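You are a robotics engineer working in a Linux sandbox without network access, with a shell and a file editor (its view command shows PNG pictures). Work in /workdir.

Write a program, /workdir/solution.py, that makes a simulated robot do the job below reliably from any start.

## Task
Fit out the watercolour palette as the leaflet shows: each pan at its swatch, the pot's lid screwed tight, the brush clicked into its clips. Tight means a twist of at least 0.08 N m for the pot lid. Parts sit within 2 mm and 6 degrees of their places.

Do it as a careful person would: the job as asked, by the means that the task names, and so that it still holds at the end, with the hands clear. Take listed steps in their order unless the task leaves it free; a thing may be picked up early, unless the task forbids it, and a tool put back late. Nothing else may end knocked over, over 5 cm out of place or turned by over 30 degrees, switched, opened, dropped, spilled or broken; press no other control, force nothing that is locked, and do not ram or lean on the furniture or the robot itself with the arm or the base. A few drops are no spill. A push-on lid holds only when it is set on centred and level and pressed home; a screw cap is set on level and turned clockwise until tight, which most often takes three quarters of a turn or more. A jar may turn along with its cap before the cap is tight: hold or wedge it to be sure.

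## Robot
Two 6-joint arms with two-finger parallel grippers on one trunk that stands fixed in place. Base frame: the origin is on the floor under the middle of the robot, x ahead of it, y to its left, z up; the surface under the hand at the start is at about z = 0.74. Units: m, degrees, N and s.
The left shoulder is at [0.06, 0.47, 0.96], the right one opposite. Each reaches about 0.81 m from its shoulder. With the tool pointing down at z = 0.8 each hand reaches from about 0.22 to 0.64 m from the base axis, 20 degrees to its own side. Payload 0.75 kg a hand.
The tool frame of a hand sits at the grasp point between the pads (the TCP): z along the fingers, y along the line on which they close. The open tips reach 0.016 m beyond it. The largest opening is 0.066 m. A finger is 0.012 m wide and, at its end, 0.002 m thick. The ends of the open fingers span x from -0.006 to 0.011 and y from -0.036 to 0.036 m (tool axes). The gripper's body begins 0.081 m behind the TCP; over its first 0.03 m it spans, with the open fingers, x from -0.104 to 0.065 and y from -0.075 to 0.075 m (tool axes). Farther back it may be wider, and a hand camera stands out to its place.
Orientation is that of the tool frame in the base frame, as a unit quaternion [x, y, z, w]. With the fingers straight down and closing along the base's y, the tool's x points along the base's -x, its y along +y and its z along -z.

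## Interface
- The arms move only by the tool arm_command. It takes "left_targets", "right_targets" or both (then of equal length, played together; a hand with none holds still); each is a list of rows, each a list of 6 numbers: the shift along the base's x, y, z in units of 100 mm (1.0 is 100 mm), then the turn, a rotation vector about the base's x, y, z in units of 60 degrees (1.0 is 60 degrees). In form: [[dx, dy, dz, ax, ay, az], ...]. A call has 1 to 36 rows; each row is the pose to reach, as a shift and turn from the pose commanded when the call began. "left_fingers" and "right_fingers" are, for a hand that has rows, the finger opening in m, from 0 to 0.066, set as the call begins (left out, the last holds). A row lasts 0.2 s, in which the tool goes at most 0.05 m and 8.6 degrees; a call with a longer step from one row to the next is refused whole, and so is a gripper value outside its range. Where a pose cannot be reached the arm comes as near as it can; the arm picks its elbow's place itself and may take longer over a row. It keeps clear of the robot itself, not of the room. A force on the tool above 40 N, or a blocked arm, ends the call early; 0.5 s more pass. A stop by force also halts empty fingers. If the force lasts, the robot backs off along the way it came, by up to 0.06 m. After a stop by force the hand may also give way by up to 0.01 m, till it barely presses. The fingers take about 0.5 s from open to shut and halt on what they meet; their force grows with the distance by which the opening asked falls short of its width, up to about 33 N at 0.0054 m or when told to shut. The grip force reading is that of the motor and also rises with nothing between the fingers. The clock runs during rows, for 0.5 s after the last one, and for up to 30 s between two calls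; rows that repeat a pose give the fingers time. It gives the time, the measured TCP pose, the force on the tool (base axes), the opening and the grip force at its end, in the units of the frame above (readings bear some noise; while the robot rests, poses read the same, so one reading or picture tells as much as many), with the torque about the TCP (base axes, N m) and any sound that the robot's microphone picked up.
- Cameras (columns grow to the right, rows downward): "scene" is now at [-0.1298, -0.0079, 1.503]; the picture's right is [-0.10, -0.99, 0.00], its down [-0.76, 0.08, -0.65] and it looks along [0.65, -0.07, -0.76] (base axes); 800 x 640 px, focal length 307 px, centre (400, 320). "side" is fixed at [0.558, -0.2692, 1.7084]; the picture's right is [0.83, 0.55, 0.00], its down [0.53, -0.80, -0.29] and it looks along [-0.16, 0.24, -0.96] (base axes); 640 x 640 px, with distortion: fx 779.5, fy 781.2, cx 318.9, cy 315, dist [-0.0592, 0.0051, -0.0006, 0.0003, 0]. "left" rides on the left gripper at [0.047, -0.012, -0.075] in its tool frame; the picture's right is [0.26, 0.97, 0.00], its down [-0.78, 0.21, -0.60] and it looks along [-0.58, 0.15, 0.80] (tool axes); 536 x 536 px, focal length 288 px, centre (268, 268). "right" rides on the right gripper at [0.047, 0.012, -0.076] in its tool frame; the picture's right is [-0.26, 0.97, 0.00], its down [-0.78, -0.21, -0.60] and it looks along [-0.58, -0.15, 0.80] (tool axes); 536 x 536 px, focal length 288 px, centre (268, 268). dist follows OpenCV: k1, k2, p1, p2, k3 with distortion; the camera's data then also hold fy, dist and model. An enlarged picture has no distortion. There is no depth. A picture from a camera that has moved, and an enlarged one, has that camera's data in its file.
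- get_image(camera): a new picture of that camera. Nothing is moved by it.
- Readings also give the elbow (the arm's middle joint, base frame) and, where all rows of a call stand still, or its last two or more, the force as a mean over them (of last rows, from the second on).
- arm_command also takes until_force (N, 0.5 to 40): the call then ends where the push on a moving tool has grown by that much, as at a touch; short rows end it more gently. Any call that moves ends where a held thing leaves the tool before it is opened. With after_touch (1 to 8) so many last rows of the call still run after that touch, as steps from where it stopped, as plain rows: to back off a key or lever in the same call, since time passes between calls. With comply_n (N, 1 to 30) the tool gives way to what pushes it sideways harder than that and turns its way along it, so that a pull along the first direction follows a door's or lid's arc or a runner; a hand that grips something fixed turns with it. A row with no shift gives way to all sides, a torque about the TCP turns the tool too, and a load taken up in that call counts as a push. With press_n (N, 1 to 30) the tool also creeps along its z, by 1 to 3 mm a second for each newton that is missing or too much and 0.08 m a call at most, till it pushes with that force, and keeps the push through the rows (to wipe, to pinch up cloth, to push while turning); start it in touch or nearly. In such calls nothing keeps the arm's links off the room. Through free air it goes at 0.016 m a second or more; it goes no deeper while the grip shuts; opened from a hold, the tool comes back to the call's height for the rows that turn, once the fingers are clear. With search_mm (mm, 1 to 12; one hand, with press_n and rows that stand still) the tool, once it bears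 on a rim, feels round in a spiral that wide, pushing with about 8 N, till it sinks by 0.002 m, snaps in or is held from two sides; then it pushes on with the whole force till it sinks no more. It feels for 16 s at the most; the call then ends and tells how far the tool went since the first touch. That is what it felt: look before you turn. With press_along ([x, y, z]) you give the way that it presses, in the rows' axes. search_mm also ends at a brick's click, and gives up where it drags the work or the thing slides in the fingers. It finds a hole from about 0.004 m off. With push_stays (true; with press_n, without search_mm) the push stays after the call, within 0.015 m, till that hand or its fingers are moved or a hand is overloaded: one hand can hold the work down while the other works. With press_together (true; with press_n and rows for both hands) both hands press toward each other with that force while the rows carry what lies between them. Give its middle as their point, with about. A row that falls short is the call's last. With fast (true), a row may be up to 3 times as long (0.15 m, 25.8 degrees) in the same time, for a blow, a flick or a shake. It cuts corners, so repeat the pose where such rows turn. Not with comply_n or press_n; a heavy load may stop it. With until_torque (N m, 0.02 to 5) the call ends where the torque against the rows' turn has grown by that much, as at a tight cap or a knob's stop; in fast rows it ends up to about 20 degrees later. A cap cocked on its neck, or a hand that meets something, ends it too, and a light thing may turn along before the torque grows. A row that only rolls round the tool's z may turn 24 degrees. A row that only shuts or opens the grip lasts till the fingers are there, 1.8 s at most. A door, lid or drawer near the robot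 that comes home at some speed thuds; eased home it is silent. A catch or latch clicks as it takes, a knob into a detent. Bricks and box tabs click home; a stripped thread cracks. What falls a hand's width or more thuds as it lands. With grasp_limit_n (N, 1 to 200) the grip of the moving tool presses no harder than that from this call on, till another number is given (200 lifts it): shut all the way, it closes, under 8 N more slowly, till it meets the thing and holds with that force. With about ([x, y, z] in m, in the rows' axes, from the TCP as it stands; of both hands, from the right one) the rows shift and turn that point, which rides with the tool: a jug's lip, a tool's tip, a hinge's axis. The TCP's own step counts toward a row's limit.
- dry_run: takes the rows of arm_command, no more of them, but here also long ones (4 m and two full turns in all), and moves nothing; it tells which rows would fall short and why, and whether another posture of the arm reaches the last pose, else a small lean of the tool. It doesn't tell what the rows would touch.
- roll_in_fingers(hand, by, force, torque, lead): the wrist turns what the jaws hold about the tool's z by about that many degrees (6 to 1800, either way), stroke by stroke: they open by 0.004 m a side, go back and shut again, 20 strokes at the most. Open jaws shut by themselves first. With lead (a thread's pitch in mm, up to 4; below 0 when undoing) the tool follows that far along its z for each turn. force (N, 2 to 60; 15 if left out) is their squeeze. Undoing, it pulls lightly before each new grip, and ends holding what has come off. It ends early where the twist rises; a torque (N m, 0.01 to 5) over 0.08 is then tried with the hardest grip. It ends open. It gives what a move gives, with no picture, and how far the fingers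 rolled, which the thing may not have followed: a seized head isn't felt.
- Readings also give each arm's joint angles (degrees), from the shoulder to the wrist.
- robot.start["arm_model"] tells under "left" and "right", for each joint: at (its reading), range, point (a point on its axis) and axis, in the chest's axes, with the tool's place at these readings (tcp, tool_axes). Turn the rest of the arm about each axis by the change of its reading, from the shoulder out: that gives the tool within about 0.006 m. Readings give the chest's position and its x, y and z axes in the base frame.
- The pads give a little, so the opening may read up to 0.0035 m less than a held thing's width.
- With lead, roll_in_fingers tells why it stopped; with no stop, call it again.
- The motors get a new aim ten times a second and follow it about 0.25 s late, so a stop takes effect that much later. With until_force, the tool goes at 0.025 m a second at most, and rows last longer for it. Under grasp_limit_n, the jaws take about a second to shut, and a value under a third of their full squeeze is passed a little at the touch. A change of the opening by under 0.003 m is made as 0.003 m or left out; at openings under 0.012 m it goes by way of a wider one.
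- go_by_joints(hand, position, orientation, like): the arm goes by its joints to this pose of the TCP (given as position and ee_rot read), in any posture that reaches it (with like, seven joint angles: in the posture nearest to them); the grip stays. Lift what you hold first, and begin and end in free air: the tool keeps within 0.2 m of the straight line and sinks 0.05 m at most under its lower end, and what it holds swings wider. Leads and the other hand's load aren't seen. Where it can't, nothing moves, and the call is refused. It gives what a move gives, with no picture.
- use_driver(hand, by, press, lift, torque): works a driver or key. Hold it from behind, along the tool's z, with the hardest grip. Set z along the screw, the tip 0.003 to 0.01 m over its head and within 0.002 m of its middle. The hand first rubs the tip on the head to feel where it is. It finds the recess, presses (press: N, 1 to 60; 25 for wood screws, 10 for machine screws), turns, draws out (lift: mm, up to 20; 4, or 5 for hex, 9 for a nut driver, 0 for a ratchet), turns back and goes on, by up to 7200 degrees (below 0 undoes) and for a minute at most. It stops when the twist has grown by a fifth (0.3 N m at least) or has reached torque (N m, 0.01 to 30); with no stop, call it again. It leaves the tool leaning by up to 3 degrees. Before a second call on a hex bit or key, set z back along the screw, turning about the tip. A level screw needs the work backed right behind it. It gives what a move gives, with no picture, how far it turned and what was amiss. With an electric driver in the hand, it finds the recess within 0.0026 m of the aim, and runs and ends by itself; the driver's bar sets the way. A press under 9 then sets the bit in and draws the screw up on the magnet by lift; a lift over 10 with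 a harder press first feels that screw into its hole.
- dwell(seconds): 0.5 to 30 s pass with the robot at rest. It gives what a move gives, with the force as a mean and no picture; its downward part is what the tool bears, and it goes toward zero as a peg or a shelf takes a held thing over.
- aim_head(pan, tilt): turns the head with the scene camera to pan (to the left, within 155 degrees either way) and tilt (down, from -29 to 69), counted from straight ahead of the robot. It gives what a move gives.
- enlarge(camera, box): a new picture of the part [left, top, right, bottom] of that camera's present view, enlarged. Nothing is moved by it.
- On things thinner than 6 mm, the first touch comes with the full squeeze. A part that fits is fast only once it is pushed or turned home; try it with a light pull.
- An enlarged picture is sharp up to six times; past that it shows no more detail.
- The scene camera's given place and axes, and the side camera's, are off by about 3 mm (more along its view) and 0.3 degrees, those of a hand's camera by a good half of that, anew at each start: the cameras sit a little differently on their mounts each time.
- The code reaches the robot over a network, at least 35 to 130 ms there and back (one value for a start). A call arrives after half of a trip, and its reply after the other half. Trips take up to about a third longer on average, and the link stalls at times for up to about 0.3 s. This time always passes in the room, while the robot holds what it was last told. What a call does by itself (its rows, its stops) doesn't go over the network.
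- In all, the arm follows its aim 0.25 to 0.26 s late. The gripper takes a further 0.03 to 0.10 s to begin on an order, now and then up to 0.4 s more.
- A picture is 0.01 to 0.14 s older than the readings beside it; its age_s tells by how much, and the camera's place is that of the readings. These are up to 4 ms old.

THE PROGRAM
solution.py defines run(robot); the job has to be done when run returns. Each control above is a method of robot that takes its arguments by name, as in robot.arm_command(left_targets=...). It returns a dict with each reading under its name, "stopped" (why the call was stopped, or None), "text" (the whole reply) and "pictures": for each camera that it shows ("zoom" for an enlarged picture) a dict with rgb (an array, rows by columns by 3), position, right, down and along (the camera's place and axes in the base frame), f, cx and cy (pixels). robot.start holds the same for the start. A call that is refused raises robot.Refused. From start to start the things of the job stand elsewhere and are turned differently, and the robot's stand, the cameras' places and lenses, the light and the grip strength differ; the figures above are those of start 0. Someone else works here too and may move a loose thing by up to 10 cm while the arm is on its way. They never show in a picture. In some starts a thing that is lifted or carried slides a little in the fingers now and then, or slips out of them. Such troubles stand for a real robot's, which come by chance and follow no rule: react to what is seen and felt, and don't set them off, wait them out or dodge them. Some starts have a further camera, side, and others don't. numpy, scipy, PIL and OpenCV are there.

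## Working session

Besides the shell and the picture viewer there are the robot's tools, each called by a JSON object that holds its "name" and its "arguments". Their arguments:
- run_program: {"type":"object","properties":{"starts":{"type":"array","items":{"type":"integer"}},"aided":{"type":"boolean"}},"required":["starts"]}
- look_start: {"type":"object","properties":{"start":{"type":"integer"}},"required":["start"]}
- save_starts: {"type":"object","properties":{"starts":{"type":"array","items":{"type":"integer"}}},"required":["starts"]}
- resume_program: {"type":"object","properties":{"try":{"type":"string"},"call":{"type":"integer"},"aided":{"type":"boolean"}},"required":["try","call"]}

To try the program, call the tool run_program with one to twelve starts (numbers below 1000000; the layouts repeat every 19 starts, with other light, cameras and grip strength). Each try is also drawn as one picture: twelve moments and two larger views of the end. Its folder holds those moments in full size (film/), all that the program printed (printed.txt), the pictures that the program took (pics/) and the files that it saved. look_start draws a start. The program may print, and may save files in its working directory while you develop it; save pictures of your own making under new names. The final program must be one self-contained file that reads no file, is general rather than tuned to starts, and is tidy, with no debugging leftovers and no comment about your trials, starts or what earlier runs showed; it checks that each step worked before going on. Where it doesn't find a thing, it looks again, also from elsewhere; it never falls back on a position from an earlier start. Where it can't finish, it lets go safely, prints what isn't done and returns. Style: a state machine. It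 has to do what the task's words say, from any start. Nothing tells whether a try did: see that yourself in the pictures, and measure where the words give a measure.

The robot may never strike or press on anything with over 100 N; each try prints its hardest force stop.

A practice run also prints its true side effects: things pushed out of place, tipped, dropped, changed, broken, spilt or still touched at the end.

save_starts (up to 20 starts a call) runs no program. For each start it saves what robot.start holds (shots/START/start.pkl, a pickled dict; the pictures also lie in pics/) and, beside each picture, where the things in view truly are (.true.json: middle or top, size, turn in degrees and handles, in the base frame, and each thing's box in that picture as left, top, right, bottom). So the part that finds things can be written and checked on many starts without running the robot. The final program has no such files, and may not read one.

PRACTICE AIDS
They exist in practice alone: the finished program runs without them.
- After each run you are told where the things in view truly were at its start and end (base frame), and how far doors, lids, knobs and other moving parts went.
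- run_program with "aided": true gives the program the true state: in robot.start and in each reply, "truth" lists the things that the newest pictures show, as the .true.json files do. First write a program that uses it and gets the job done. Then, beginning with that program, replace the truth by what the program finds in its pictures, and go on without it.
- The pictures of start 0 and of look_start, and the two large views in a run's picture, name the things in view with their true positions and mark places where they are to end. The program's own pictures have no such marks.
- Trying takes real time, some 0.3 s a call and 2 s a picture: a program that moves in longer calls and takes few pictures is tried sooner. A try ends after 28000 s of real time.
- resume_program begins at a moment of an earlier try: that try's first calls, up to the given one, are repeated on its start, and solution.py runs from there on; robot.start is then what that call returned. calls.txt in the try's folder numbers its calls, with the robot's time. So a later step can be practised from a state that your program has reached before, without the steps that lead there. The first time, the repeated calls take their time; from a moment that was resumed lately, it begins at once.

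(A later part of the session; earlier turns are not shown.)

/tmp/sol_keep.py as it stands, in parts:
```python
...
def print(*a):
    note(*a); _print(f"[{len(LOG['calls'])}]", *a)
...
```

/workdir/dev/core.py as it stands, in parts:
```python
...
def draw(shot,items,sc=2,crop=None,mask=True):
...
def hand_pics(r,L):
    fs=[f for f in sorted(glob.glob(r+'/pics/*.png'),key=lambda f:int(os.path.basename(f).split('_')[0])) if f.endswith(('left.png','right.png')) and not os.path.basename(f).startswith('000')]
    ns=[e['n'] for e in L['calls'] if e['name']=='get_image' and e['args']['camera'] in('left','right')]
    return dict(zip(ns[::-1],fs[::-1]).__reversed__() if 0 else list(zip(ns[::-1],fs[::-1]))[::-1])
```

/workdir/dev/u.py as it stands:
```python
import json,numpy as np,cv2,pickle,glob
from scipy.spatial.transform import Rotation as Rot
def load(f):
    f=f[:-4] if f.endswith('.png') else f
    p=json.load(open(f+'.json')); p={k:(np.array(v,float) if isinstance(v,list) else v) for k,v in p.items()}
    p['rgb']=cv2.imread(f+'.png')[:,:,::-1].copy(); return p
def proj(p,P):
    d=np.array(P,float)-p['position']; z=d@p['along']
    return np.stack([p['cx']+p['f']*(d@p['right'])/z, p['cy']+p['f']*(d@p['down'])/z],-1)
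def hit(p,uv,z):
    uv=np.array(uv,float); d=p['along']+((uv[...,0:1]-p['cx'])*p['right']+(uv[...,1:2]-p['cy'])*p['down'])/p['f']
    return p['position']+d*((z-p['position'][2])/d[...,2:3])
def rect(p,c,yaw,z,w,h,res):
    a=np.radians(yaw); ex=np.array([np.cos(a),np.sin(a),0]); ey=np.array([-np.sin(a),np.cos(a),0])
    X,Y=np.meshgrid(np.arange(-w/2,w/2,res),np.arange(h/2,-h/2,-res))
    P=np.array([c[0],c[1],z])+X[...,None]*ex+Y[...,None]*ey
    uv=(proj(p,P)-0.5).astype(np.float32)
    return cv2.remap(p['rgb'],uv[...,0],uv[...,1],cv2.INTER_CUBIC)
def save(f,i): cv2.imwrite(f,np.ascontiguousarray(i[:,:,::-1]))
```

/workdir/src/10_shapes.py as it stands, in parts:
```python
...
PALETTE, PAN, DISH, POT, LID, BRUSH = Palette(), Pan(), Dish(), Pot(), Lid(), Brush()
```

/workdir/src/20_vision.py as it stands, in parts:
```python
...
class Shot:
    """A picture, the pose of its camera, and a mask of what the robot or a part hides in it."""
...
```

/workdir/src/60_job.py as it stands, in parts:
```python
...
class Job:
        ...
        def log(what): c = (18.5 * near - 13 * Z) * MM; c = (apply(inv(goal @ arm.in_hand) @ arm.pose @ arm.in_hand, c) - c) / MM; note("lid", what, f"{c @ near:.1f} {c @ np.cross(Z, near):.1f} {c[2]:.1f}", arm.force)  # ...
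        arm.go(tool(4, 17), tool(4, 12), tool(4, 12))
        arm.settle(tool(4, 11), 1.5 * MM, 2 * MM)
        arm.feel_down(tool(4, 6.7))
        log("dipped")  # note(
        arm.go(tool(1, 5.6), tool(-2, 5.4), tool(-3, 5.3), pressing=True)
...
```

```bash
cd /workdir && sed -n 250,530p src/60_job.py; cat build.sh; cat dev/ed.py
```

```text
        bench, shot = self.bench, self.head_shot()
        bench.note_swatches(shot, bench.palette)
        bench.forget_gone(shot)
        if not self.holding:
            bench.register(shot, bench.MIDDLE, (0.26, 0.48))
            bench.map_clutter(shot)
        bench.map_heights()
        return State.CALIBRATE if self.uncalibrated else State.CHOOSE

    def calibrate(self):
        """Look at the palette from two sides, to learn how far an arm's joints are from their readings."""
        bench, arm = self.bench, self.uncalibrated[0]
        self.take_turn(arm)
        poses = views(bench, arm, bench.palette[:3, 3], 0.05)
        poses[1:] = [pose for pose in poses if pose[:2, 1] @ poses[0][:2, 1] < 0.2][:1]
        for pose in poses:
            self.travel(arm, pose)
            shot = arm.shoot()
            fit = self.find_palette(arm, shot)
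            note("calibrate", arm.hand, f"{fit.support:.2f} {fit.seen:.2f}", untwist(inv(bench.palette) @ fit.pose) * [1e3, 1e3, 1e3, 57, 57, 57])
            bench.note_swatches(shot, fit.pose)
            arm.learn(fit, bench.palette, spread(0.3, 0.1, 0.05, 0.1))
        self.uncalibrated.pop(0)
        return State.CALIBRATE if self.uncalibrated else State.CHOOSE

    def choose(self):
        waiting = [part for part in self.bench.parts if not part.placed]
        if not waiting:
            return State.INSPECT
        if self.part is not waiting[0]:
            self.part, self.relays = waiting[0], 0
        if self.holding:
            return State.PLAN
        if self.troubles >= PATIENCE:
            return State.FINISH
        return State.SEARCH if self.part.pose is None else State.PLAN

    def search(self):
        """Look round with the hand cameras, first along the strip that the robot's base hides."""
        bench, part = self.bench, self.part
        bench.map_heights()
        across = np.arange(0.3, -0.45, -0.1)[::1 if part.shape is PAN else -1]
        for x, y in itertools.product((0.22, 0.33, 0.44, 0.55), across):
            arm = self.arms[int(y < -0.05)]
            poses = views(bench, arm, (x, y, TABLE), 0.01)
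            if poses:
                self.take_turn(arm)
                self.travel(arm, poses[self.troubles % len(poses)])
                arm.set_fingers(WIDE_OPEN)
                bench.register(arm.shoot(), (x, y), (0.13, 0.15))
            if part.pose is not None:
                return State.PLAN
        raise Trouble(f"the {part.name} is nowhere to be seen")

    def plan(self):
        """Choose the arm, the hold and the route. A held part that keeps giving trouble is laid down."""
        planner = Planner(self.bench, self.arms, self.part, self.route.hold if self.holding else None)
        lay_down = self.holding and (self.troubles_in_hand > 1 or self.troubles >= PATIENCE)
        routes = [] if lay_down else planner.direct()
        if lay_down or self.relays < 3 and self.part is not self.bench.brush and all(r.cost > 4 for r in routes):
            routes += planner.relayed()
        routes = [route for route in routes if route.cost < np.inf]
        if not routes:
            raise Trouble(f"the {self.part.name} or its place is out of reach")
        self.route = min(routes, key=lambda route: route.cost)
        return self.onward() if self.holding else State.PICK

    def onward(self):
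        """The state that follows once the part is in the hand."""
        arm = self.route.hold.arm
        if self.part is self.bench.lid and self.bench.on_neck(arm.pose @ arm.in_hand):
            return State.TIGHTEN
        if self.route.spot is not None:
            return State.SET_DOWN
        return {LID: State.PUT_ON, BRUSH: State.LAY}.get(self.part.shape, State.INSERT)

    def pick(self):
        """Come down on the part in two steps, measuring it before each, and grip it."""
        part, hold = self.part, self.route.hold
        arm, tool = hold.arm, self.route.taken @ hold.grip
        self.take_turn(arm)
        arm.set_fingers(hold.width + TAKING_ROOM)
        self.travel(arm, shift(z=HOVER) @ levelled(part.pose) @ tool)
        for height, closeness in ((part.shape.depth + 5 * MM, 3 * MM), (0, 1.2 * MM)):
            planned, part.pose = part.pose, self.see_part(arm)
            moved = untwist(inv(planned) @ part.pose)
            if norm(moved[:3]) > 0.015 or abs(moved[5]) > 15 * DEG:
                raise Trouble(f"the {part.name} has been moved")
            arm.settle(shift(z=height) @ levelled(part.pose) @ tool, 1.8 * MM, closeness)
        arm.set_fingers(0, grasp_limit_n=part.shape.squeeze)
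        if not -0.005 < arm.gap - hold.width < 0.002:
            raise Trouble(f"the {part.name} is not between the fingers")
        arm.held, arm.in_hand = part, inv(arm.pose) @ part.pose @ self.route.taken
        arm.in_hand[1, 3] = 0
        part.pose, part.tried, self.troubles_in_hand = None, True, 0
        return self.onward()

    def set_down(self):
        arm = self.route.hold.arm
        goal = self.route.spot @ inv(arm.in_hand)
        self.travel(arm, shift(z=10 * MM) @ goal)
        arm.feel_down(shift(z=-5 * MM) @ goal)
        self.let_go(arm)
        self.part.pose = flat(*self.part.pose[:2, 3], self.route.spot[2, 3], yaw_of(self.part.pose))
        self.relays += 1
        return State.CHOOSE

    def insert(self):
        """Dip one corner of the part into its recess, slide it to the walls there, and level it."""
        arm, shape = self.route.hold.arm, self.part.shape
        self.go_over_seat(arm)
        side = np.copysign(1, self.towards_shoulder(arm)[:2])
        corner = np.r_[side * shape.size[:2] / (2 if shape.symmetry else 2.83), -shape.size[2]]
        tilt = np.cross(Z, np.r_[1.25 * MM / corner[:2], 0])

        def tool(inward, height, share=1.0):
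            return arm.tipped(goal, corner, share * tilt, np.r_[side * (shape.play - inward * MM), height * MM])

        goal = self.aim_at_seat(arm)
        arm.go(tool(2.5, 16), tool(2.5, 9))
        arm.settle(tool(2.5, 9), 1.5 * MM, 2 * MM)
        goal = self.aim_at_seat(arm)
        arm.settle(tool(2.5, 8.5), MM, 2 * MM)
        arm.go(tool(2.5, 5), tool(2.5, 2), tool(2.5, 2), tool(0.5, 2), tool(-1.5, 2), tool(-1.5, 1.5),
               tool(-1.2, 1, 0.6), tool(-0.8, 0.5, 0.3), tool(0, 0, 0), tool(0.3, -1, 0), pressing=True)
        note("inserted", untwist(inv(goal @ arm.in_hand) @ arm.pose @ arm.in_hand) * [1e3, 1e3, 1e3, 57, 57, 57], arm.force)
        self.let_go(arm)
        return State.CHECK

    def put_on(self):
        """Measure the pot from beside the lid; hook one side of the lid over its neck, and level it."""
        arm, lid, bench = self.route.hold.arm, self.part, self.bench
        self.route.seated = self.wound_back(arm, bench.seat(lid) @ inv(arm.in_hand))
        self.travel(arm, shift(z=0.02) @ self.seating(arm, bench.seat(lid)) @ shift(x=-0.036))
        goal = self.seating(arm, self.see_neck(arm))
        if tilt_of(goal @ DOWN) > 5 * DEG:
            raise Trouble("the lid has tipped in the fingers")
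        near = self.towards_shoulder(arm)

        def tool(outward, height, share=1.0):
            return arm.tipped(goal, (18.5 * near - 13 * Z) * MM, share * 16 * DEG * np.cross(Z, near),
                              (outward * near + height * Z) * MM)

        def log(what): c = (18.5 * near - 13 * Z) * MM; c = (apply(inv(goal @ arm.in_hand) @ arm.pose @ arm.in_hand, c) - c) / MM; note("lid", what, f"{c @ near:.1f} {c @ np.cross(Z, near):.1f} {c[2]:.1f}", arm.force)  # note(
        arm.go(tool(4, 17), tool(4, 12), tool(4, 12))
        arm.settle(tool(4, 11), 1.5 * MM, 2 * MM)
        arm.feel_down(tool(4, 6.7))
        log("dipped")  # note(
        arm.go(tool(1, 5.6), tool(-2, 5.4), tool(-3, 5.3), pressing=True)
        log("pulled")  # note(
        arm.go(tool(-3, 5, 0.75), tool(-3, 4.6, 0.5), tool(-2.5, 4.2, 0.25), tool(-2, 3.8, 0), pressing=True)
        log("level")  # note(
        arm.feel_down(goal)
        log("down")  # note(
        self.see_in_hand(arm)
        if not bench.on_neck(arm.pose @ arm.in_hand):
            raise Trouble("the lid is not on the pot's neck")
        self.twists = []
        return State.TIGHTEN

    def tighten(self):
        """One stroke of the wrist. The lid is pressed down, so that the pot turns along only once it is tight."""
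        lid, hold, bench = self.part, self.route.hold, self.bench
        arm, start, tight = hold.arm, levelled(hold.arm.pose @ hold.arm.in_hand), False
        for angle in np.arange(STEP, STROKE / 2 - arm.joints[5] + 5 * DEG, STEP):
            run_down = len(self.twists) - THREAD // STEP
            goal = arm.at_own_height(start @ turn(Z, -angle) @ inv(arm.in_hand))
            if angle > STEP and arm.strain(goal) == np.inf:
                break
            arm.go(goal, pressing=True, push=14 if run_down >= 0 else 10)
            self.twists.append(arm.torque)
            note(f"turn {angle / DEG:.0f}", apply(inv(self.bench.seat(lid)), (arm.pose @ arm.in_hand)[:3, 3]) / MM, f"{arm.torque:.2f}", arm.force)
            tight = run_down >= 2 and np.median(self.twists[-3:]) > TIGHT
            if tight or bench.off_seat(lid, arm.pose @ arm.in_hand)[1] < -4 * MM:
                break
        self.let_go(arm)
        lid.pose = flat(*lid.pose[:2, 3], max(lid.pose[2, 3], bench.seat(lid)[2, 3]), yaw_of(lid.pose))
        if tight:
            inward = (bench.palette - lid.pose)[:2, 3]
            arm.go(flat(*lid.pose[:2, 3], bench.seat(lid)[2, 3] + HOVER, np.arctan2(inward[1], inward[0])) @ hold.grip)
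            return State.CHECK
        if len(self.twists) * STEP > 3 * THREAD:
            raise Trouble("the lid does not get tight")
        self.route.taken = self.wound_back(arm, lid.pose @ hold.grip)
        return State.PICK

    def lay(self):
        """Lay the brush in its clips."""
        arm = self.route.hold.arm
        self.go_over_seat(arm)
        self.link.sounds = ""
        for _ in range(6):
            arm.go(shift(z=9 * MM) @ self.aim_at_seat(arm))
            goal = self.aim_at_seat(arm)
            arm.settle(shift(z=7 * MM) @ goal, MM, 2 * MM)
            arm.feel_down(shift(z=-4 * MM) @ goal)
            note("touch", untwist(inv(goal @ arm.in_hand) @ arm.pose @ arm.in_hand) * [1e3, 1e3, 1e3, 57, 57, 57], arm.force, self.link.sounds)
            if self.snapped or norm((arm.pose - goal)[:2, 3]) < 1.5 * MM:
                self.let_go(arm)
                return self.tick_off() if self.snapped else State.CLIP
            arm.go(shift(z=9 * MM) @ arm.pose)
        raise Trouble("the brush does not come to lie in its clips")

    def clip(self):
        """Press on the handle with the shut fingertips until the brush is heard to snap in."""
        arm = self.route.hold.arm
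        arm.set_fingers(WIDE_OPEN)
        self.confirm_seat(arm)
        arm.set_fingers(0)
        tool = self.bench.seat(self.part) @ self.route.seated @ self.route.hold.grip
        top = apply(self.part.pose, [BRUSH.hold_x, 0, 0]) + BRUSH.size[2] / 2 * Z
        tool = shift(*top - apply(tool, [Fingers.pad, 0, Fingers.tip])) @ tool
        arm.go(shift(z=12 * MM) @ tool)
        arm.settle(shift(z=7 * MM) @ tool, MM, 2 * MM)
        arm.feel_down(shift(z=-4 * MM) @ tool)
        for push in range(9, 28, 3):
            note("press", push, untwist(inv(tool) @ arm.pose) * [1e3, 1e3, 1e3, 57, 57, 57], arm.force, self.link.sounds)
            if self.snapped or arm.force > 32 or (tool - arm.pose)[2, 3] > 5 * MM:
                break
            arm.go(arm.pose, pressing=True, push=push)
        arm.ease_off()
        arm.go(shift(z=HOVER) @ arm.pose)
        if not self.snapped:
            raise Trouble("the brush does not snap in")
        return self.tick_off()

    def check(self):
        self.confirm_seat(self.route.hold.arm)
        return self.tick_off()

    def tick_off(self):
        self.part.placed, self.part.pose, self.troubles = True, None, 0
        return State.CHOOSE

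    def inspect(self):
        """With the hands clear, see that the parts are still in their places. The lid stands for the pot."""
        bench, shot = self.bench, self.head_shot()
        bench.lid.placed = bench.at_seat(shot, bench.lid) is not None
        shot.hide(np.vstack([apply(bench.seat(part), part.shape.body) for part in (bench.pot, bench.lid)]))
        for part in bench.parts:
            if part not in (bench.pot, bench.lid):
                part.placed = bench.at_seat(shot, part) is not None
        note("inspect", *[f"{Fit(shot, part.shape, bench.seat(part), spread(2, 1, 0.5, 2), (5, 3, 2, 1.5)).support:.2f}" for part in bench.parts], [part.name for part in bench.parts if not part.placed])
        self.inspections += 1
        return State.FINISH if self.inspections > 2 or all(part.placed for part in bench.parts) else State.SURVEY

    def recover(self):
        """Free the hands, keeping hold of a part that can be lifted, and look at everything anew."""
        for arm in self.arms:
            if arm.held and arm.gap < self.route.hold.width - 0.005:
                arm.held = None
            elif arm.held is self.bench.lid and self.bench.on_neck(arm.pose @ arm.in_hand, 7 * MM):
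                self.let_go(arm)
            elif not arm.held and arm.pose[2, 3] < 0.82:
                arm.ease_off()
                arm.set_fingers(arm.gap + LEAVING_ROOM)
            if arm.pose[2, 3] < 0.82:
                arm.go(shift(z=HOVER) @ arm.pose)
        self.troubles_in_hand += self.holding
        return State.SURVEY

    def finish(self):
        """Lower what is still held until it rests, and take both hands clear."""
        for arm in self.arms:
            if arm.held:
                floor = shift(z=TABLE - apply(arm.pose @ arm.in_hand, arm.held.shape.body)[:, 2].min()) @ arm.pose
                arm.feel_down(floor)
                self.let_go(arm)
            self.park(arm)
        return State.END


def run(robot):
    Job(robot).run()
#!/bin/sh
# ./build.sh final  -> clean program;  ./build.sh [extra files] -> with the practice wrapper
cd /workdir
if [ "$1" = final ]; then cat src/*.py | grep -v -E '(^ +note\(|# note\($)' > solution.py; else cat src/*.py dev/debug.py "$@" > solution.py; fi
python3 -c "import solution"
def sub(path, old, new):
    path = '/workdir/src/' + path
    s = open(path).read()
    assert s.count(old) == 1, (path, old, s.count(old))
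    open(path, 'w').write(s.replace(old, new))
def between(path, a, b, new):
    path = '/workdir/src/' + path
    s = open(path).read()
    i = s.index(a); j = s.index(b, i)
    open(path, 'w').write(s[:i] + new + s[j:])
```

```bash
cd /workdir && ls; ls dev; cat dev/debug.py; cat dev/core.py; cat dev/t33.py; cat dev/t35.py; cat dev/t23.py
```

```text
build.sh
dev
lay.py
pics
runs
shots
solution.py
src
src_bak_020
src_bak_029
start0
v
base.py
bundle.py
cal.py
core.py
debug.py
e1.py
e10.py
e11.py
e12.py
e13.py
e14.py
e2.py
e3.py
ed.py
f1.py
f2.py
f3.py
g1.py
g2.pkl
g2.py
g3.py
g4.py
j1.py
j2.py
j3.py
kin0.py
m1.py
mont.py
n.sh
only.py
p1.py
plot.py
res.py
show.py
t1.py
t10.py
t11.py
t12.py
t13.py
t14.py
t15.py
t16.py
t17.py
t18.py
t19.py
t2.py
t20.py
t21.py
t22.py
t23.py
t24.py
t25.py
t26.py
t27.py
t28.py
t3.py
t30.py
t31.py
t32.py
t33.py
t34.py
t35.py
t4.pkl
t4.py
t5.py
t6.py
t7.pkl
t7.py
t8.py
t9.py
tr.py
u.py
x1.py
x2.py
x3.py
x4.py
x5.py
x6.py
x7.py
x8.py


# ======== practice only ========
import pickle, traceback, sys, time
np.set_printoptions(precision=2, suppress=True, linewidth=200)
LOG = dict(calls=[], fits=[], notes=[])
CUR = {}
_call = Link.call
def _dcall(self, name, **a):
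    r = _call(self, name, **a)
    job = CUR.get("job")
    e = dict(n=len(LOG["calls"]) + 1, name=name, args=a, state=CUR.get("state"), fn=[f.name for f in traceback.extract_stack()[-7:-1]],
             res={k: v for k, v in r.items() if k != "pictures"})
    if job:
        e["arms"] = {m.hand: dict(pose=m.pose, wish=m.true_pose(m.wish, m.errors), q=m.joints, qw=m.wish, aim=m.aim, bias=m.bias.copy(), load=m.load, errors=m.errors, in_hand=m.in_hand, held=m.held and m.held.name) for m in job.arms}
    LOG["calls"].append(e)
    return r
Link.call = _dcall
_best = best_fit
def best_fit(shot, shape, guess, *a, **k):
    f = _best(shot, shape, guess, *a, **k)
    LOG["fits"].append(dict(n=len(LOG["calls"]), shape=type(shape).__name__, cam=shot.pose, pose=f.pose, guess=guess, support=f.support, seen=f.seen,
                            hidden=np.packbits(shot.hidden), fn=traceback.extract_stack()[-2].name, info=f.info, cov=a[0]))
    return f
def note(*a):
    LOG["notes"].append(f"[{len(LOG['calls'])}] " + " ".join(str(x) for x in a))
_print = print
def print(*a):
    note(*a); _print(f"[{len(LOG['calls'])}]", *a)
def _wrap(name):
    f = getattr(Job, name)
    def g(self):
        CUR["state"] = name; CUR["job"] = self
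        r = f(self)
        if name == "plan":
            p = self.route
            note("plan", self.part.name, p.hold.arm.hand, f"lean {np.degrees(np.arcsin(p.hold.grip[2, 0])):.0f} x{p.hold.crosswise} cost {p.cost:.1f}", self.part.pose[:3, 3] * 1000 if self.part.pose is not None else None, "relay" if p.spot is not None else "")
        if name == "survey":
            note("survey missing", [p.name for p in self.bench.parts if p.pose is None and not p.placed])
        return r
    setattr(Job, name, g)
for _s in State:
    if hasattr(Job, _s.name.lower()): _wrap(_s.name.lower())
_run = run
def run(robot):
    try:
        _run(robot)
    except Exception:
        _print(traceback.format_exc()[-900:])
    finally:
        pickle.dump(LOG, open("log.pkl", "wb")); open("notes.txt", "w").write("\n".join(LOG["notes"]) + "\n")
import glob,sys,json,pickle,time,os
for _f in sorted(glob.glob('/workdir/src/*.py')): exec(compile(open(_f).read(),_f,'exec'),globals())
sys.path.insert(0,'/workdir/dev')
from u import load,save
from mont import mont
np.set_printoptions(precision=2,suppress=True,linewidth=200)
def truth(s):
    th={}
    for f in glob.glob(f'/workdir/shots/{s%19}/pics/*.true.json'):
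        for t in json.load(open(f))['things']: th[(t['name'],tuple(t['centre']))]=t
    o={}
    for k in sorted(th): o.setdefault(k[0],[]).append(th[k])
    return o
def draw(shot,items,sc=2,crop=None,mask=True):
    i=shot.rgb.copy()
    if mask: i[shot.hidden>0]=i[shot.hidden>0]*.7+[0,0,70]
    i=cv2.resize(i.clip(0,255).astype(np.uint8),None,fx=sc,fy=sc,interpolation=cv2.INTER_CUBIC)
    for shape,T in items:
        P=shape.edges(apply(inv(T),shot.pose[:3,3]),False)[0]
        for u,v in shot.project(apply(T,P)):
            if abs(u)<2000 and abs(v)<2000: cv2.circle(i,(int(u*sc*16-8),int(v*sc*16-8)),18,(0,255,0),-1,cv2.LINE_AA,4)
    if crop:
        u,v=(shot.project(items[0][1][:3,3])*sc).astype(int);i=cv2.copyMakeBorder(i,crop,crop,crop,crop,0)[max(v,0):max(v,0)+2*crop,max(u,0):max(u,0)+2*crop]
    return np.ascontiguousarray(i[:,:,::-1])
def survey_shot(r):
    a,b=[load(f) for f in sorted(glob.glob(r+'/pics/*zoom.png'))[:2]]
    a['rgb']=np.hstack([a['rgb'],b['rgb']]);sh=Shot(a);sh.hide(prism(box(100,700,80),740,835));return sh
class FakeRobot:
    def __init__(s,n): s.start=pickle.load(open(f'/workdir/shots/{n%19}/start.pkl','rb'))
def true_bench(s):
    tr=truth(s);b=Bench();P=lambda t,z:flat(*t['centre'][:2],z,t['yaw']*DEG)
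    b.palette=P(tr['watercolour palette'][0],PALETTE_TOP)
    for p,t in zip(b.parts,tr['paint pan']): p.pose=P(t,PAN.level)
    for p,n in zip(b.parts[8:],['mixing dish','water pot','pot lid','travel brush']): p.pose=P(tr[n][0],p.shape.level)
    b.brush.pose=b.brush.pose@shift(-.004)
    c=np.full((1041,601),TABLE,np.float32);x=np.arange(601)*MM+.14
    c[100:640]+=np.maximum(0,x-.605)/np.tan(20*DEG)
    b.clutter=c;return b
def hand_pics(r,L):
    fs=[f for f in sorted(glob.glob(r+'/pics/*.png'),key=lambda f:int(os.path.basename(f).split('_')[0])) if f.endswith(('left.png','right.png')) and not os.path.basename(f).startswith('000')]
    ns=[e['n'] for e in L['calls'] if e['name']=='get_image' and e['args']['camera'] in('left','right')]
    return dict(zip(ns[::-1],fs[::-1]).__reversed__() if 0 else list(zip(ns[::-1],fs[::-1]))[::-1])
from t23 import *
def data():
    for r,f,rgb,fo,c,T in pickle.load(open('/tmp/brush.pkl','rb')):
        sh=Shot(dict(rgb=rgb,f=fo,cx=c[0],cy=c[1],right=X,down=Y,along=Z,position=[0,0,0]),f['cam']);sh.hidden=np.unpackbits(f['hidden'])[:sh.hidden.size].reshape(sh.hidden.shape)
        yield r,f,sh,T
if __name__=='__main__':
    R={}
    for r,f,sh,T in data():
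        G=flat(*f['pose'][:2,3],T[2,3],yaw_of(f['pose']))
        g=Fit(sh,BRUSH,G,spread(5,3,2,5),(8,5,3,2,1.5));h=Fit(sh,BRUSH,G,spread(5,.05,.05,5),(8,5,3,2,1.5))
        P,o,v=resid(sh,BRUSH,h.pose);n=(len(P)-16)//2;K=[slice(0,n),slice(n,2*n),slice(2*n,2*n+8),slice(2*n+8,None)]
        R.setdefault(f['fn'],[]).append(np.r_[f['support'],g.support,h.support,(untwist(inv(G)@g.pose)*[1e3,1e3,1e3,57,57,57])[[2,4]],untwist(inv(T)@h.pose)[:2]*1e3,[np.nanmedian(o[k][v[k]]) if v[k].any() and np.isfinite(o[k][v[k]]).any() else np.nan for k in K]])
    print('old new fixed | dz pitch | x y | resid R L butt ferrule')
    for k,v in R.items():
        v=np.array(v);print(k,len(v));print(' med',np.nanmedian(v,0));print(' p5 ',np.nanpercentile(v,5,0));print(' p95',np.nanpercentile(v,95,0))
from t23 import *
def head_shots(r):
    zs=sorted(glob.glob(r+'/pics/*zoom.png'),key=lambda f:int(os.path.basename(f).split('_')[0]))
    def one(k):
        a,b=load(zs[2*k]),load(zs[2*k+1]);a['rgb']=np.hstack([a['rgb'],b['rgb']]);sh=Shot(a);sh.hide(BASE_PLATE);return sh
    return len(zs)//2,one
if __name__=='__main__':
  for r in sorted(glob.glob('/workdir/runs/029*')+glob.glob('/workdir/runs/025*')):
    if 'fitted out' not in open(r+'/notes.txt').read() and 'start26' not in r: continue
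    L=pickle.load(open(r+'/log.pkl','rb'));n,one=head_shots(r);sh=one(n-1 if 'start26' not in r else 2)
    g=[f for f in L['fits'] if f['shape']=='Palette' and f['support']>.8 and f['n']<(350 if 'start26' in r else 9999)][-1]['pose']
    pal=Fit(sh,PALETTE,levelled(g),spread(3,1,.5,4),(8,5,3,2,1.5,1.5));T=pal.pose@shift(0,-.096,.0028)
    f=Fit(sh,BRUSH,T,spread(2,1,.5,2),(5,3,2,1.5))
    P,o,v=resid(sh,BRUSH,T@shift(0,*untwist(inv(T)@f.pose)[1:3]));m=(len(P)-16)//2
    sc=norm(np.diff(sh.project(apply(T,[[0,0,0],[.001,0,0]])),axis=0))
    red=lambda p:(lambda c:(c@[1,-2.2,1.2])/c[0] if c is not None else np.nan)(sh.colour(f.pose,p))
    print(os.path.basename(r),f"{pal.support:.2f} {f.support:.2f}",untwist(inv(T)@f.pose)[:3]*1e3,f"butt {np.nanmedian(o[2*m:2*m+8])/sc:.2f} end {np.nanmedian(o[2*m+8:])/sc:.2f} px/mm {sc:.1f} face {red(BRUSH.face):.2f} fer {red(BRUSH.ferrule):.2f} past {red(BRUSH.past_butt):.2f}")
from core import *
SH=dict(Palette=PALETTE,Pan=PAN,Dish=DISH,Pot=POT,Lid=LID,Brush=BRUSH)
def logged(runs,shape):
    for r in sorted(sum((glob.glob(f'/workdir/runs/{x}*') for x in runs),[])):
        L=pickle.load(open(r+'/log.pkl','rb'));P=hand_pics(r,L)
        for f in L['fits']:
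            if f['shape']==shape and f['n'] in P:
                sh=Shot(load(P[f['n']]),f['cam']);sh.hidden=np.unpackbits(f['hidden'])[:sh.hidden.size].reshape(sh.hidden.shape)
                yield os.path.basename(r),f,sh,L
def resid(sh,shape,pose):
    P,T,S=shape.edges(apply(inv(pose),sh.pose[:3,3]),False)
    px=sh.project(apply(pose,P));al=sh.project(apply(pose,P+T*1e-4))-px;n=al[:,::-1]*[1,-1]/norm(al,axis=1)[:,None]
    o,f=sh.edges_near(px,n,S,1.5,shape.tone);return P,np.where(f,o,np.nan),sh.shows(px)
if __name__=='__main__':
    ims=[]
    for r,f,sh,L in logged(['017','018'],'Brush'):
        cov=spread(5,1.5,.7,5) if f['fn']=='see_part' else spread(2,1,1,1)
        g=Fit(sh,BRUSH,f['guess'],cov,(8,5,3,2,1.5),f['guess']);P,o,v=resid(sh,BRUSH,g.pose)
        n=(len(P)-16)//2;G=[slice(0,n),slice(n,2*n),slice(2*n,2*n+8),slice(2*n+8,None)]
        print(r,f['n'],f['fn'],f"{f['support']:.2f}->{g.support:.2f}",untwist(inv(f['guess'])@g.pose)*[1e3,1e3,1e3,57,57,57],*[f"|{np.nanmedian(o[k][v[k]]) if v[k].any() else 9:.2f} {np.mean(abs(o[k][v[k]])<.8) if v[k].any() else 0:.2f}" for k in G])
    for r,f,sh,L in logged(['017','018'],'Palette'):
        if L['calls'][f['n']-1]['state'] not in('clip','check'): continue
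        g=Fit(sh,PALETTE,f['guess'],spread(5,3,1.5,2),(8,5,3,2,1.5),f['guess']);P,o,v=resid(sh,PALETTE,g.pose);k=(abs(abs(P[:,0])-.045)<.004)&(P[:,1]<-.085)&(P[:,1]>-.105)&v
        print(r,f['n'],f"{f['support']:.2f}->{g.support:.2f}",v.sum(),untwist(inv(f['pose'])@g.pose)*[1e3,1e3,1e3,57,57,57],o[k].round(1) if k.sum()<20 else (k.sum(),np.mean(abs(o[k])<.8)))
```

```bash
cd /workdir && cat dev/show.py dev/tr.py dev/n.sh dev/res.py dev/p1.py dev/only.py dev/x4.py dev/x5.py; ls tries 2>/dev/null | tail -30; ls runs 2>/dev/null | tail -30; df -h . | tail -1
```

```text
# show.py RUN from to [scale crop cols] : overlay fits ;  show.py RUN -c from to : calls
from core import *
r=glob.glob(f'/workdir/runs/{sys.argv[1]}*')[0];L=pickle.load(open(r+'/log.pkl','rb'))
if sys.argv[2]=='-c':
    for e in L['calls'][int(sys.argv[3])-1:int(sys.argv[4])]:
        h='left' if 'left_targets' in e['args'] or e['args'].get('camera')=='left' or e['args'].get('hand')=='left' else 'right';a=e['arms'][h];R=e['res']
        if e['name']=='get_image':
            print(e['n'],'pic',h[0],*[f"{f['shape']} {f['support']:.2f}/{f['seen']:.2f} d{untwist(inv(f['guess'])@f['pose'])*[1e3,1e3,1e3,57,57,57]}" for f in L['fits'] if f['n']==e['n']]);continue
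        off=a['pose'][:3,3]-a['wish'][:3,3]
        print(e['n'],e['state'],'/'.join(x for x in e['fn'][-4:] if x not in('command','follow','g',e['state'],'run')),h[0],len(e['args'].get(h+'_targets',[])),a['pose'][:3,3]*1e3,'off',(off*1e3).round(1),f"{norm(rotvec(a['pose']@inv(a['wish'])))/DEG:.1f}d",'F',np.round(R.get(h+'_wrist_force',0)),'gap',R.get(h+'_finger_gap'),R.get('stopped') or '')
    sys.exit()
a,b=int(sys.argv[2]),int(sys.argv[3]);sc=float(sys.argv[4]) if len(sys.argv)>4 else .75;cols=int(sys.argv[5]) if len(sys.argv)>5 else 4
SH=dict(Palette=PALETTE,Pan=PAN,Dish=DISH,Pot=POT,Lid=LID,Brush=BRUSH);ims=[]
for n,f in hand_pics(r,L).items():
    if not a<=n<=b: continue
    F=[x for x in L['fits'] if x['n']==n and x['shape'] in SH];sh=Shot(load(f),F[0]['cam'] if F else None)
    i=draw(sh,[(SH[x['shape']],x['pose']) for x in F],sc,mask=False)
    cv2.putText(i,f"{n} "+' '.join(f"{x['support']:.2f}" for x in F),(4,i.shape[0]-8),0,.55,(0,255,255),2);ims.append(i)
cols=min(cols,len(ims));ims+=[ims[0]*0]*(-len(ims)%cols)
cv2.imwrite('/workdir/v/a.png',np.vstack([np.hstack(ims[i:i+cols]) for i in range(0,len(ims),cols)]))
# tr.py RUN name from to : truth of a thing (palette frame for pal=1) at the pictures, with notes
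from core import *
r=glob.glob(f'/workdir/runs/{sys.argv[1]}*')[0];L=pickle.load(open(r+'/log.pkl','rb'));a,b=int(sys.argv[3]),int(sys.argv[4]);last=None
skip=('swatch',)
for e in L['calls'][a-1:b]:
    t=e['res'].get('truth') or []
    th=t['things'] if isinstance(t,dict) else t
    x=[k for k in th if sys.argv[2] in k['name']];p=[k for k in th if k['name']=='watercolour palette']
    if x and e['name']=='get_image':
        if len(x)>1:
            h=e['args'].get('camera');c=e['arms'][h]['pose'][:3,3] if h in e['arms'] else np.zeros(3);x.sort(key=lambda k:norm(k['centre']-c))
        s=f"{x[0]['centre']} yaw {x[0]['yaw']} tilt {x[0]['tilt']}"
        if p: s+=f" pal {p[0]['centre'][:2]} {p[0]['yaw']} rel {apply(inv(flat(*p[0]['centre'][:2],0,p[0]['yaw']*DEG)),x[0]['centre'])[:2].round(4)*1e3}"
        if s!=last: print(f"[{e['n']}] {e['state']} T",s)
        last=s
    for n in L['notes']:
        if n.startswith(f"[{e['n']}]") and not any(k in n for k in skip): print(' '.join(n.split())[:140])
#!/bin/sh
# n.sh RUN pattern
for r in /workdir/runs/$1*; do echo "== $(basename $r)"; grep -E "$2" $r/notes.txt | sed 's/  */ /g' | cut -c1-${3:-130}; done
"""res.py RUN CALL probe.py : solution.py that goes on from that call with the logged arm state"""
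import sys, pickle, glob, base64, numpy as np
run, n, probe = sys.argv[1], int(sys.argv[2]), sys.argv[3]
d = glob.glob(f'/workdir/runs/{run}*')[0]
L = pickle.load(open(d + '/log.pkl', 'rb'))
st = pickle.load(open(f"/workdir/shots/{int(d.split('start')[1]) % 19}/start.pkl", 'rb'))
calls = L['calls']
# the state logged with the next call holds the aim reached by this one
nxt = calls[n]['arms']; cur = calls[n - 1]['arms']
arms = {}
for h in ('left', 'right'):
    a = dict(cur[h]); a['aim'] = nxt[h]['aim']
    fs = [f for f in L['fits'] if f['n'] <= n and f['n'] > 0 and calls[f['n'] - 1]['args'].get('camera') == h]
    a['mount'] = np.linalg.inv(calls[fs[-1]['n'] - 1]['arms'][h]['pose']) @ fs[-1]['cam']
    arms[h] = a
pal = [f for f in L['fits'] if f['n'] <= n and f['shape'] == 'Palette'][-1]['pose']
S = dict(arms=arms, pal=pal, model=st['arm_model'], chest=st['chest position'], pics={h: {k: (v[:8, :8] if k == 'rgb' else v) for k, v in st['pictures'][h].items()} for h in ('left', 'right')})
src = ''.join(open(f).read() for f in sorted(glob.glob('/workdir/src/*.py'))) + open('/workdir/dev/debug.py').read()
src += f'''
S = pickle.loads(__import__("base64").b64decode({base64.b64encode(pickle.dumps(S))!r}))
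def restore(robot):
    robot.start = dict(robot.start, arm_model=S["model"], pictures=S["pics"])
    robot.start.setdefault("chest position", S["chest"])
    fm = Arm.find_mount; Arm.find_mount = lambda *a: None
    job = Job(robot); Arm.find_mount = fm
    for arm in job.arms:
        a = S["arms"][arm.hand]
        arm.errors, arm.aim, arm.bias, arm.load, arm.wish, arm.in_hand, arm.mount = a["errors"], a["aim"], a["bias"], a["load"], a["qw"], a["in_hand"], a["mount"]
        arm.mount_known = True; arm.doubt = arm.doubt * 0.01
        arm.held = next((p for p in job.bench.parts if p.name == a["held"]), None)
    job.bench.palette = flat(*S["pal"][:2, 3], PALETTE_TOP, yaw_of(S["pal"]))
    job.uncalibrated = []
    CUR["job"] = job
    return job
def truth(job, *names):
    t = job.link.now.get("truth") or []
    return [(x["name"], x["centre"], x["yaw"], x["tilt"], x["foot_top_z"]) for x in (t["things"] if isinstance(t, dict) else t) if any(n in x["name"] for n in names)]
''' + open(probe).read() + '''
def _run(robot): probe(restore(robot))
'''
open('/workdir/solution.py', 'w').write(src)
def probe(job):
    arm = job.arms[1]; bench = job.bench
    job.part = bench.brush
    def st(what):
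        r = job.link.call("get_image", camera="right")
        print(what, f"tipz {apply(arm.pose, [0.004, 0, 0.016])[2]*1000:.1f} F {arm.force} gap {arm.gap}", truth(job, "travel"), job.link.sounds)
    st("start")
    arm.go(arm.pose); st("unloaded")
    p0 = arm.pose
    arm.held = None
    arm.set_fingers(0.016); st("open")
    arm.go(shift(z=0.016) @ p0)
    arm.set_fingers(0.0); st("shut")
    arm.settle(shift(z=0.014) @ p0, MM, 2 * MM)
    arm.feel_down(shift(z=0.0) @ p0); st("touch")
    for push in (9, 12, 15, 18, 21, 25):
        if "snap" in job.link.sounds: break
        arm.go(arm.pose, pressing=True, push=push); st(f"push {push}")
    arm.go(arm.pose); arm.go(shift(z=0.03) @ arm.pose); st("end")
def only(*names):
    _init = Job.__init__
    def init(self, robot):
        _init(self, robot)
        if not any("pan" in n for n in names): self.uncalibrated = self.arms[1:]
    Job.__init__ = init
    _choose = Job.choose
    def choose(self):
        every = self.bench.parts; self.bench.parts = [p for p in every if p.name in names]
        try: return _choose(self)
        finally: self.bench.parts = every
    Job.choose = choose
    Job.inspect = lambda self: State.FINISH
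only("mixing dish", "pot", "lid", "brush")
only("brush")
021_start2
021_start6
021_start9
022_start0
022_start9
023_start0
023_start9
024_start0
025_start19
025_start20
025_start27
025_start30
026_start20
027_start20
028_start20
028_start3
028_start4
028_start7
029_start22
029_start23
029_start26
029_start29
029_start31
029_start32
029_start33
029_start34
029_start35
029_start36
029_start37
029_start49
/dev/vda        252G  3.6G   78G   5% /
```

```bash
cd /workdir/dev && cat > t36.py <<'E'
from t23 import *
ims=[]
for r in sorted(glob.glob('/workdir/runs/029*')):
    L=pickle.load(open(r+'/log.pkl','rb'));P=hand_pics(r,L)
    F=[f for f in L['fits'] if f['shape']=='Palette' and L['calls'][f['n']-1]['state'] in('lay','clip') and f['n'] in P]
    print(os.path.basename(r),[(f['n'],L['calls'][f['n']-1]['state'],round(f['support'],2),round(f['seen'],2)) for f in F])
    if not F: continue
    f=F[min(1,len(F)-1)];sh=Shot(load(P[f['n']]),f['cam']);sh.hidden=np.unpackbits(f['hidden'])[:sh.hidden.size].reshape(sh.hidden.shape)
    i=draw(sh,[(PALETTE,f['pose'])],.9,mask=False);cv2.putText(i,os.path.basename(r)[4:],(4,470),0,.6,(0,255,255),2);ims.append(i)
ims+=[ims[0]*0]*(-len(ims)%4)
cv2.imwrite('/workdir/v/a.png',np.vstack([np.hstack(ims[i:i+4]) for i in range(0,len(ims),4)]))
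E
python3 t36.py
```

```text
029_start22 [(357, 'lay', np.float64(0.9), np.float64(0.1)), (359, 'lay', np.float64(0.98), np.float64(0.08)), (367, 'lay', np.float64(1.0), np.float64(0.08)), (369, 'lay', np.float64(1.0), np.float64(0.07)), (383, 'clip', np.float64(0.89), np.float64(0.18))]
029_start23 [(339, 'lay', np.float64(0.79), np.float64(0.07)), (341, 'lay', np.float64(0.85), np.float64(0.06)), (352, 'lay', np.float64(1.0), np.float64(0.05)), (354, 'lay', np.float64(1.0), np.float64(0.05)), (366, 'lay', np.float64(1.0), np.float64(0.05)), (368, 'lay', np.float64(0.88), np.float64(0.05)), (379, 'lay', np.float64(0.87), np.float64(0.05)), (381, 'lay', np.float64(1.0), np.float64(0.04)), (391, 'lay', np.float64(0.92), np.float64(0.05)), (393, 'lay', np.float64(0.92), np.float64(0.05)), (404, 'clip', np.float64(0.92), np.float64(0.15))]
029_start26 [(324, 'lay', np.float64(0.96), np.float64(0.09)), (326, 'lay', np.float64(0.93), np.float64(0.08)), (342, 'clip', np.float64(0.98), np.float64(0.17)), (374, 'lay', np.float64(0.91), np.float64(0.05)), (376, 'lay', np.float64(0.94), np.float64(0.05)), (391, 'clip', np.float64(0.72), np.float64(0.1))]
029_start29 [(402, 'lay', np.float64(0.94), np.float64(0.04)), (404, 'lay', np.float64(1.0), np.float64(0.07)), (418, 'clip', np.float64(0.91), np.float64(0.16))]
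029_start31 [(355, 'lay', np.float64(0.9), np.float64(0.1)), (357, 'lay', np.float64(0.91), np.float64(0.08)), (371, 'clip', np.float64(0.96), np.float64(0.18))]
029_start32 []
029_start33 [(353, 'lay', np.float64(0.99), np.float64(0.1)), (355, 'lay', np.float64(0.95), np.float64(0.09)), (369, 'clip', np.float64(0.98), np.float64(0.18))]
029_start34 [(352, 'lay', np.float64(0.98), np.float64(0.09)), (354, 'lay', np.float64(1.0), np.float64(0.07))]
029_start35 [(447, 'lay', 0.0, np.float64(0.01)), (455, 'lay', np.float64(1.0), np.float64(0.02)), (571, 'lay', 0.0, np.float64(0.02)), (579, 'lay', np.float64(0.66), np.float64(0.05)), (622, 'lay', np.float64(0.71), np.float64(0.04)), (624, 'lay', np.float64(0.83), np.float64(0.05)), (634, 'clip', np.float64(0.94), np.float64(0.1))]
029_start36 [(350, 'lay', np.float64(0.95), np.float64(0.08)), (352, 'lay', np.float64(0.96), np.float64(0.06)), (360, 'lay', np.float64(0.93), np.float64(0.06)), (362, 'lay', np.float64(0.93), np.float64(0.06)), (373, 'clip', np.float64(0.98), np.float64(0.17))]
029_start37 [(354, 'lay', np.float64(0.95), np.float64(0.08)), (356, 'lay', np.float64(0.96), np.float64(0.07)), (369, 'clip', np.float64(0.97), np.float64(0.17))]
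029_start49 [(411, 'lay', np.float64(0.9), np.float64(0.09)), (413, 'lay', np.float64(0.89), np.float64(0.07)), (425, 'lay', np.float64(0.88), np.float64(0.08)), (427, 'lay', np.float64(0.9), np.float64(0.08)), (442, 'clip', np.float64(0.89), np.float64(0.18)), (460, 'lay', np.float64(0.92), np.float64(0.08)), (462, 'lay', np.float64(0.88), np.float64(0.08)), (476, 'clip', np.float64(0.85), np.float64(0.16)), (494, 'lay', np.float64(0.85), np.float64(0.09)), (496, 'lay', np.float64(0.89), np.float64(0.08)), (508, 'clip', np.float64(0.87), np.float64(0.18)), (527, 'lay', np.float64(0.95), np.float64(0.08)), (529, 'lay', np.float64(0.93), np.float64(0.07)), (541, 'clip', np.float64(0.98), np.float64(0.17)), (576, 'lay', np.float64(0.94), np.float64(0.08)), (578, 'lay', np.float64(0.91), np.float64(0.07)), (591, 'clip', np.float64(0.88), np.float64(0.18)), (609, 'lay', np.float64(0.97), np.float64(0.04)), (611, 'lay', np.float64(0.9), np.float64(0.06)), (623, 'clip', np.float64(0.9), np.float64(0.17)), (641, 'lay', np.float64(0.96), np.float64(0.04)), (643, 'lay', np.float64(0.92), np.float64(0.08)), (654, 'lay', np.float64(0.88), np.float64(0.07)), (656, 'lay', np.float64(0.88), np.float64(0.07)), (667, 'lay', np.float64(0.91), np.float64(0.07)), (669, 'lay', np.float64(0.89), np.float64(0.08)), (681, 'lay', np.float64(0.89), np.float64(0.07)), (683, 'lay', np.float64(0.89), np.float64(0.07)), (695, 'clip', np.float64(0.9), np.float64(0.18)), (713, 'lay', np.float64(0.97), np.float64(0.05)), (715, 'lay', np.float64(0.92), np.float64(0.06)), (728, 'clip', np.float64(0.82), np.float64(0.18)), (746, 'lay', np.float64(0.92), np.float64(0.08)), (748, 'lay', np.float64(0.91), np.float64(0.07)), (761, 'clip', np.float64(0.83), np.float64(0.18)), (779, 'lay', np.float64(1.0), np.float64(0.05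)), (781, 'lay', np.float64(0.96), np.float64(0.04))]
```

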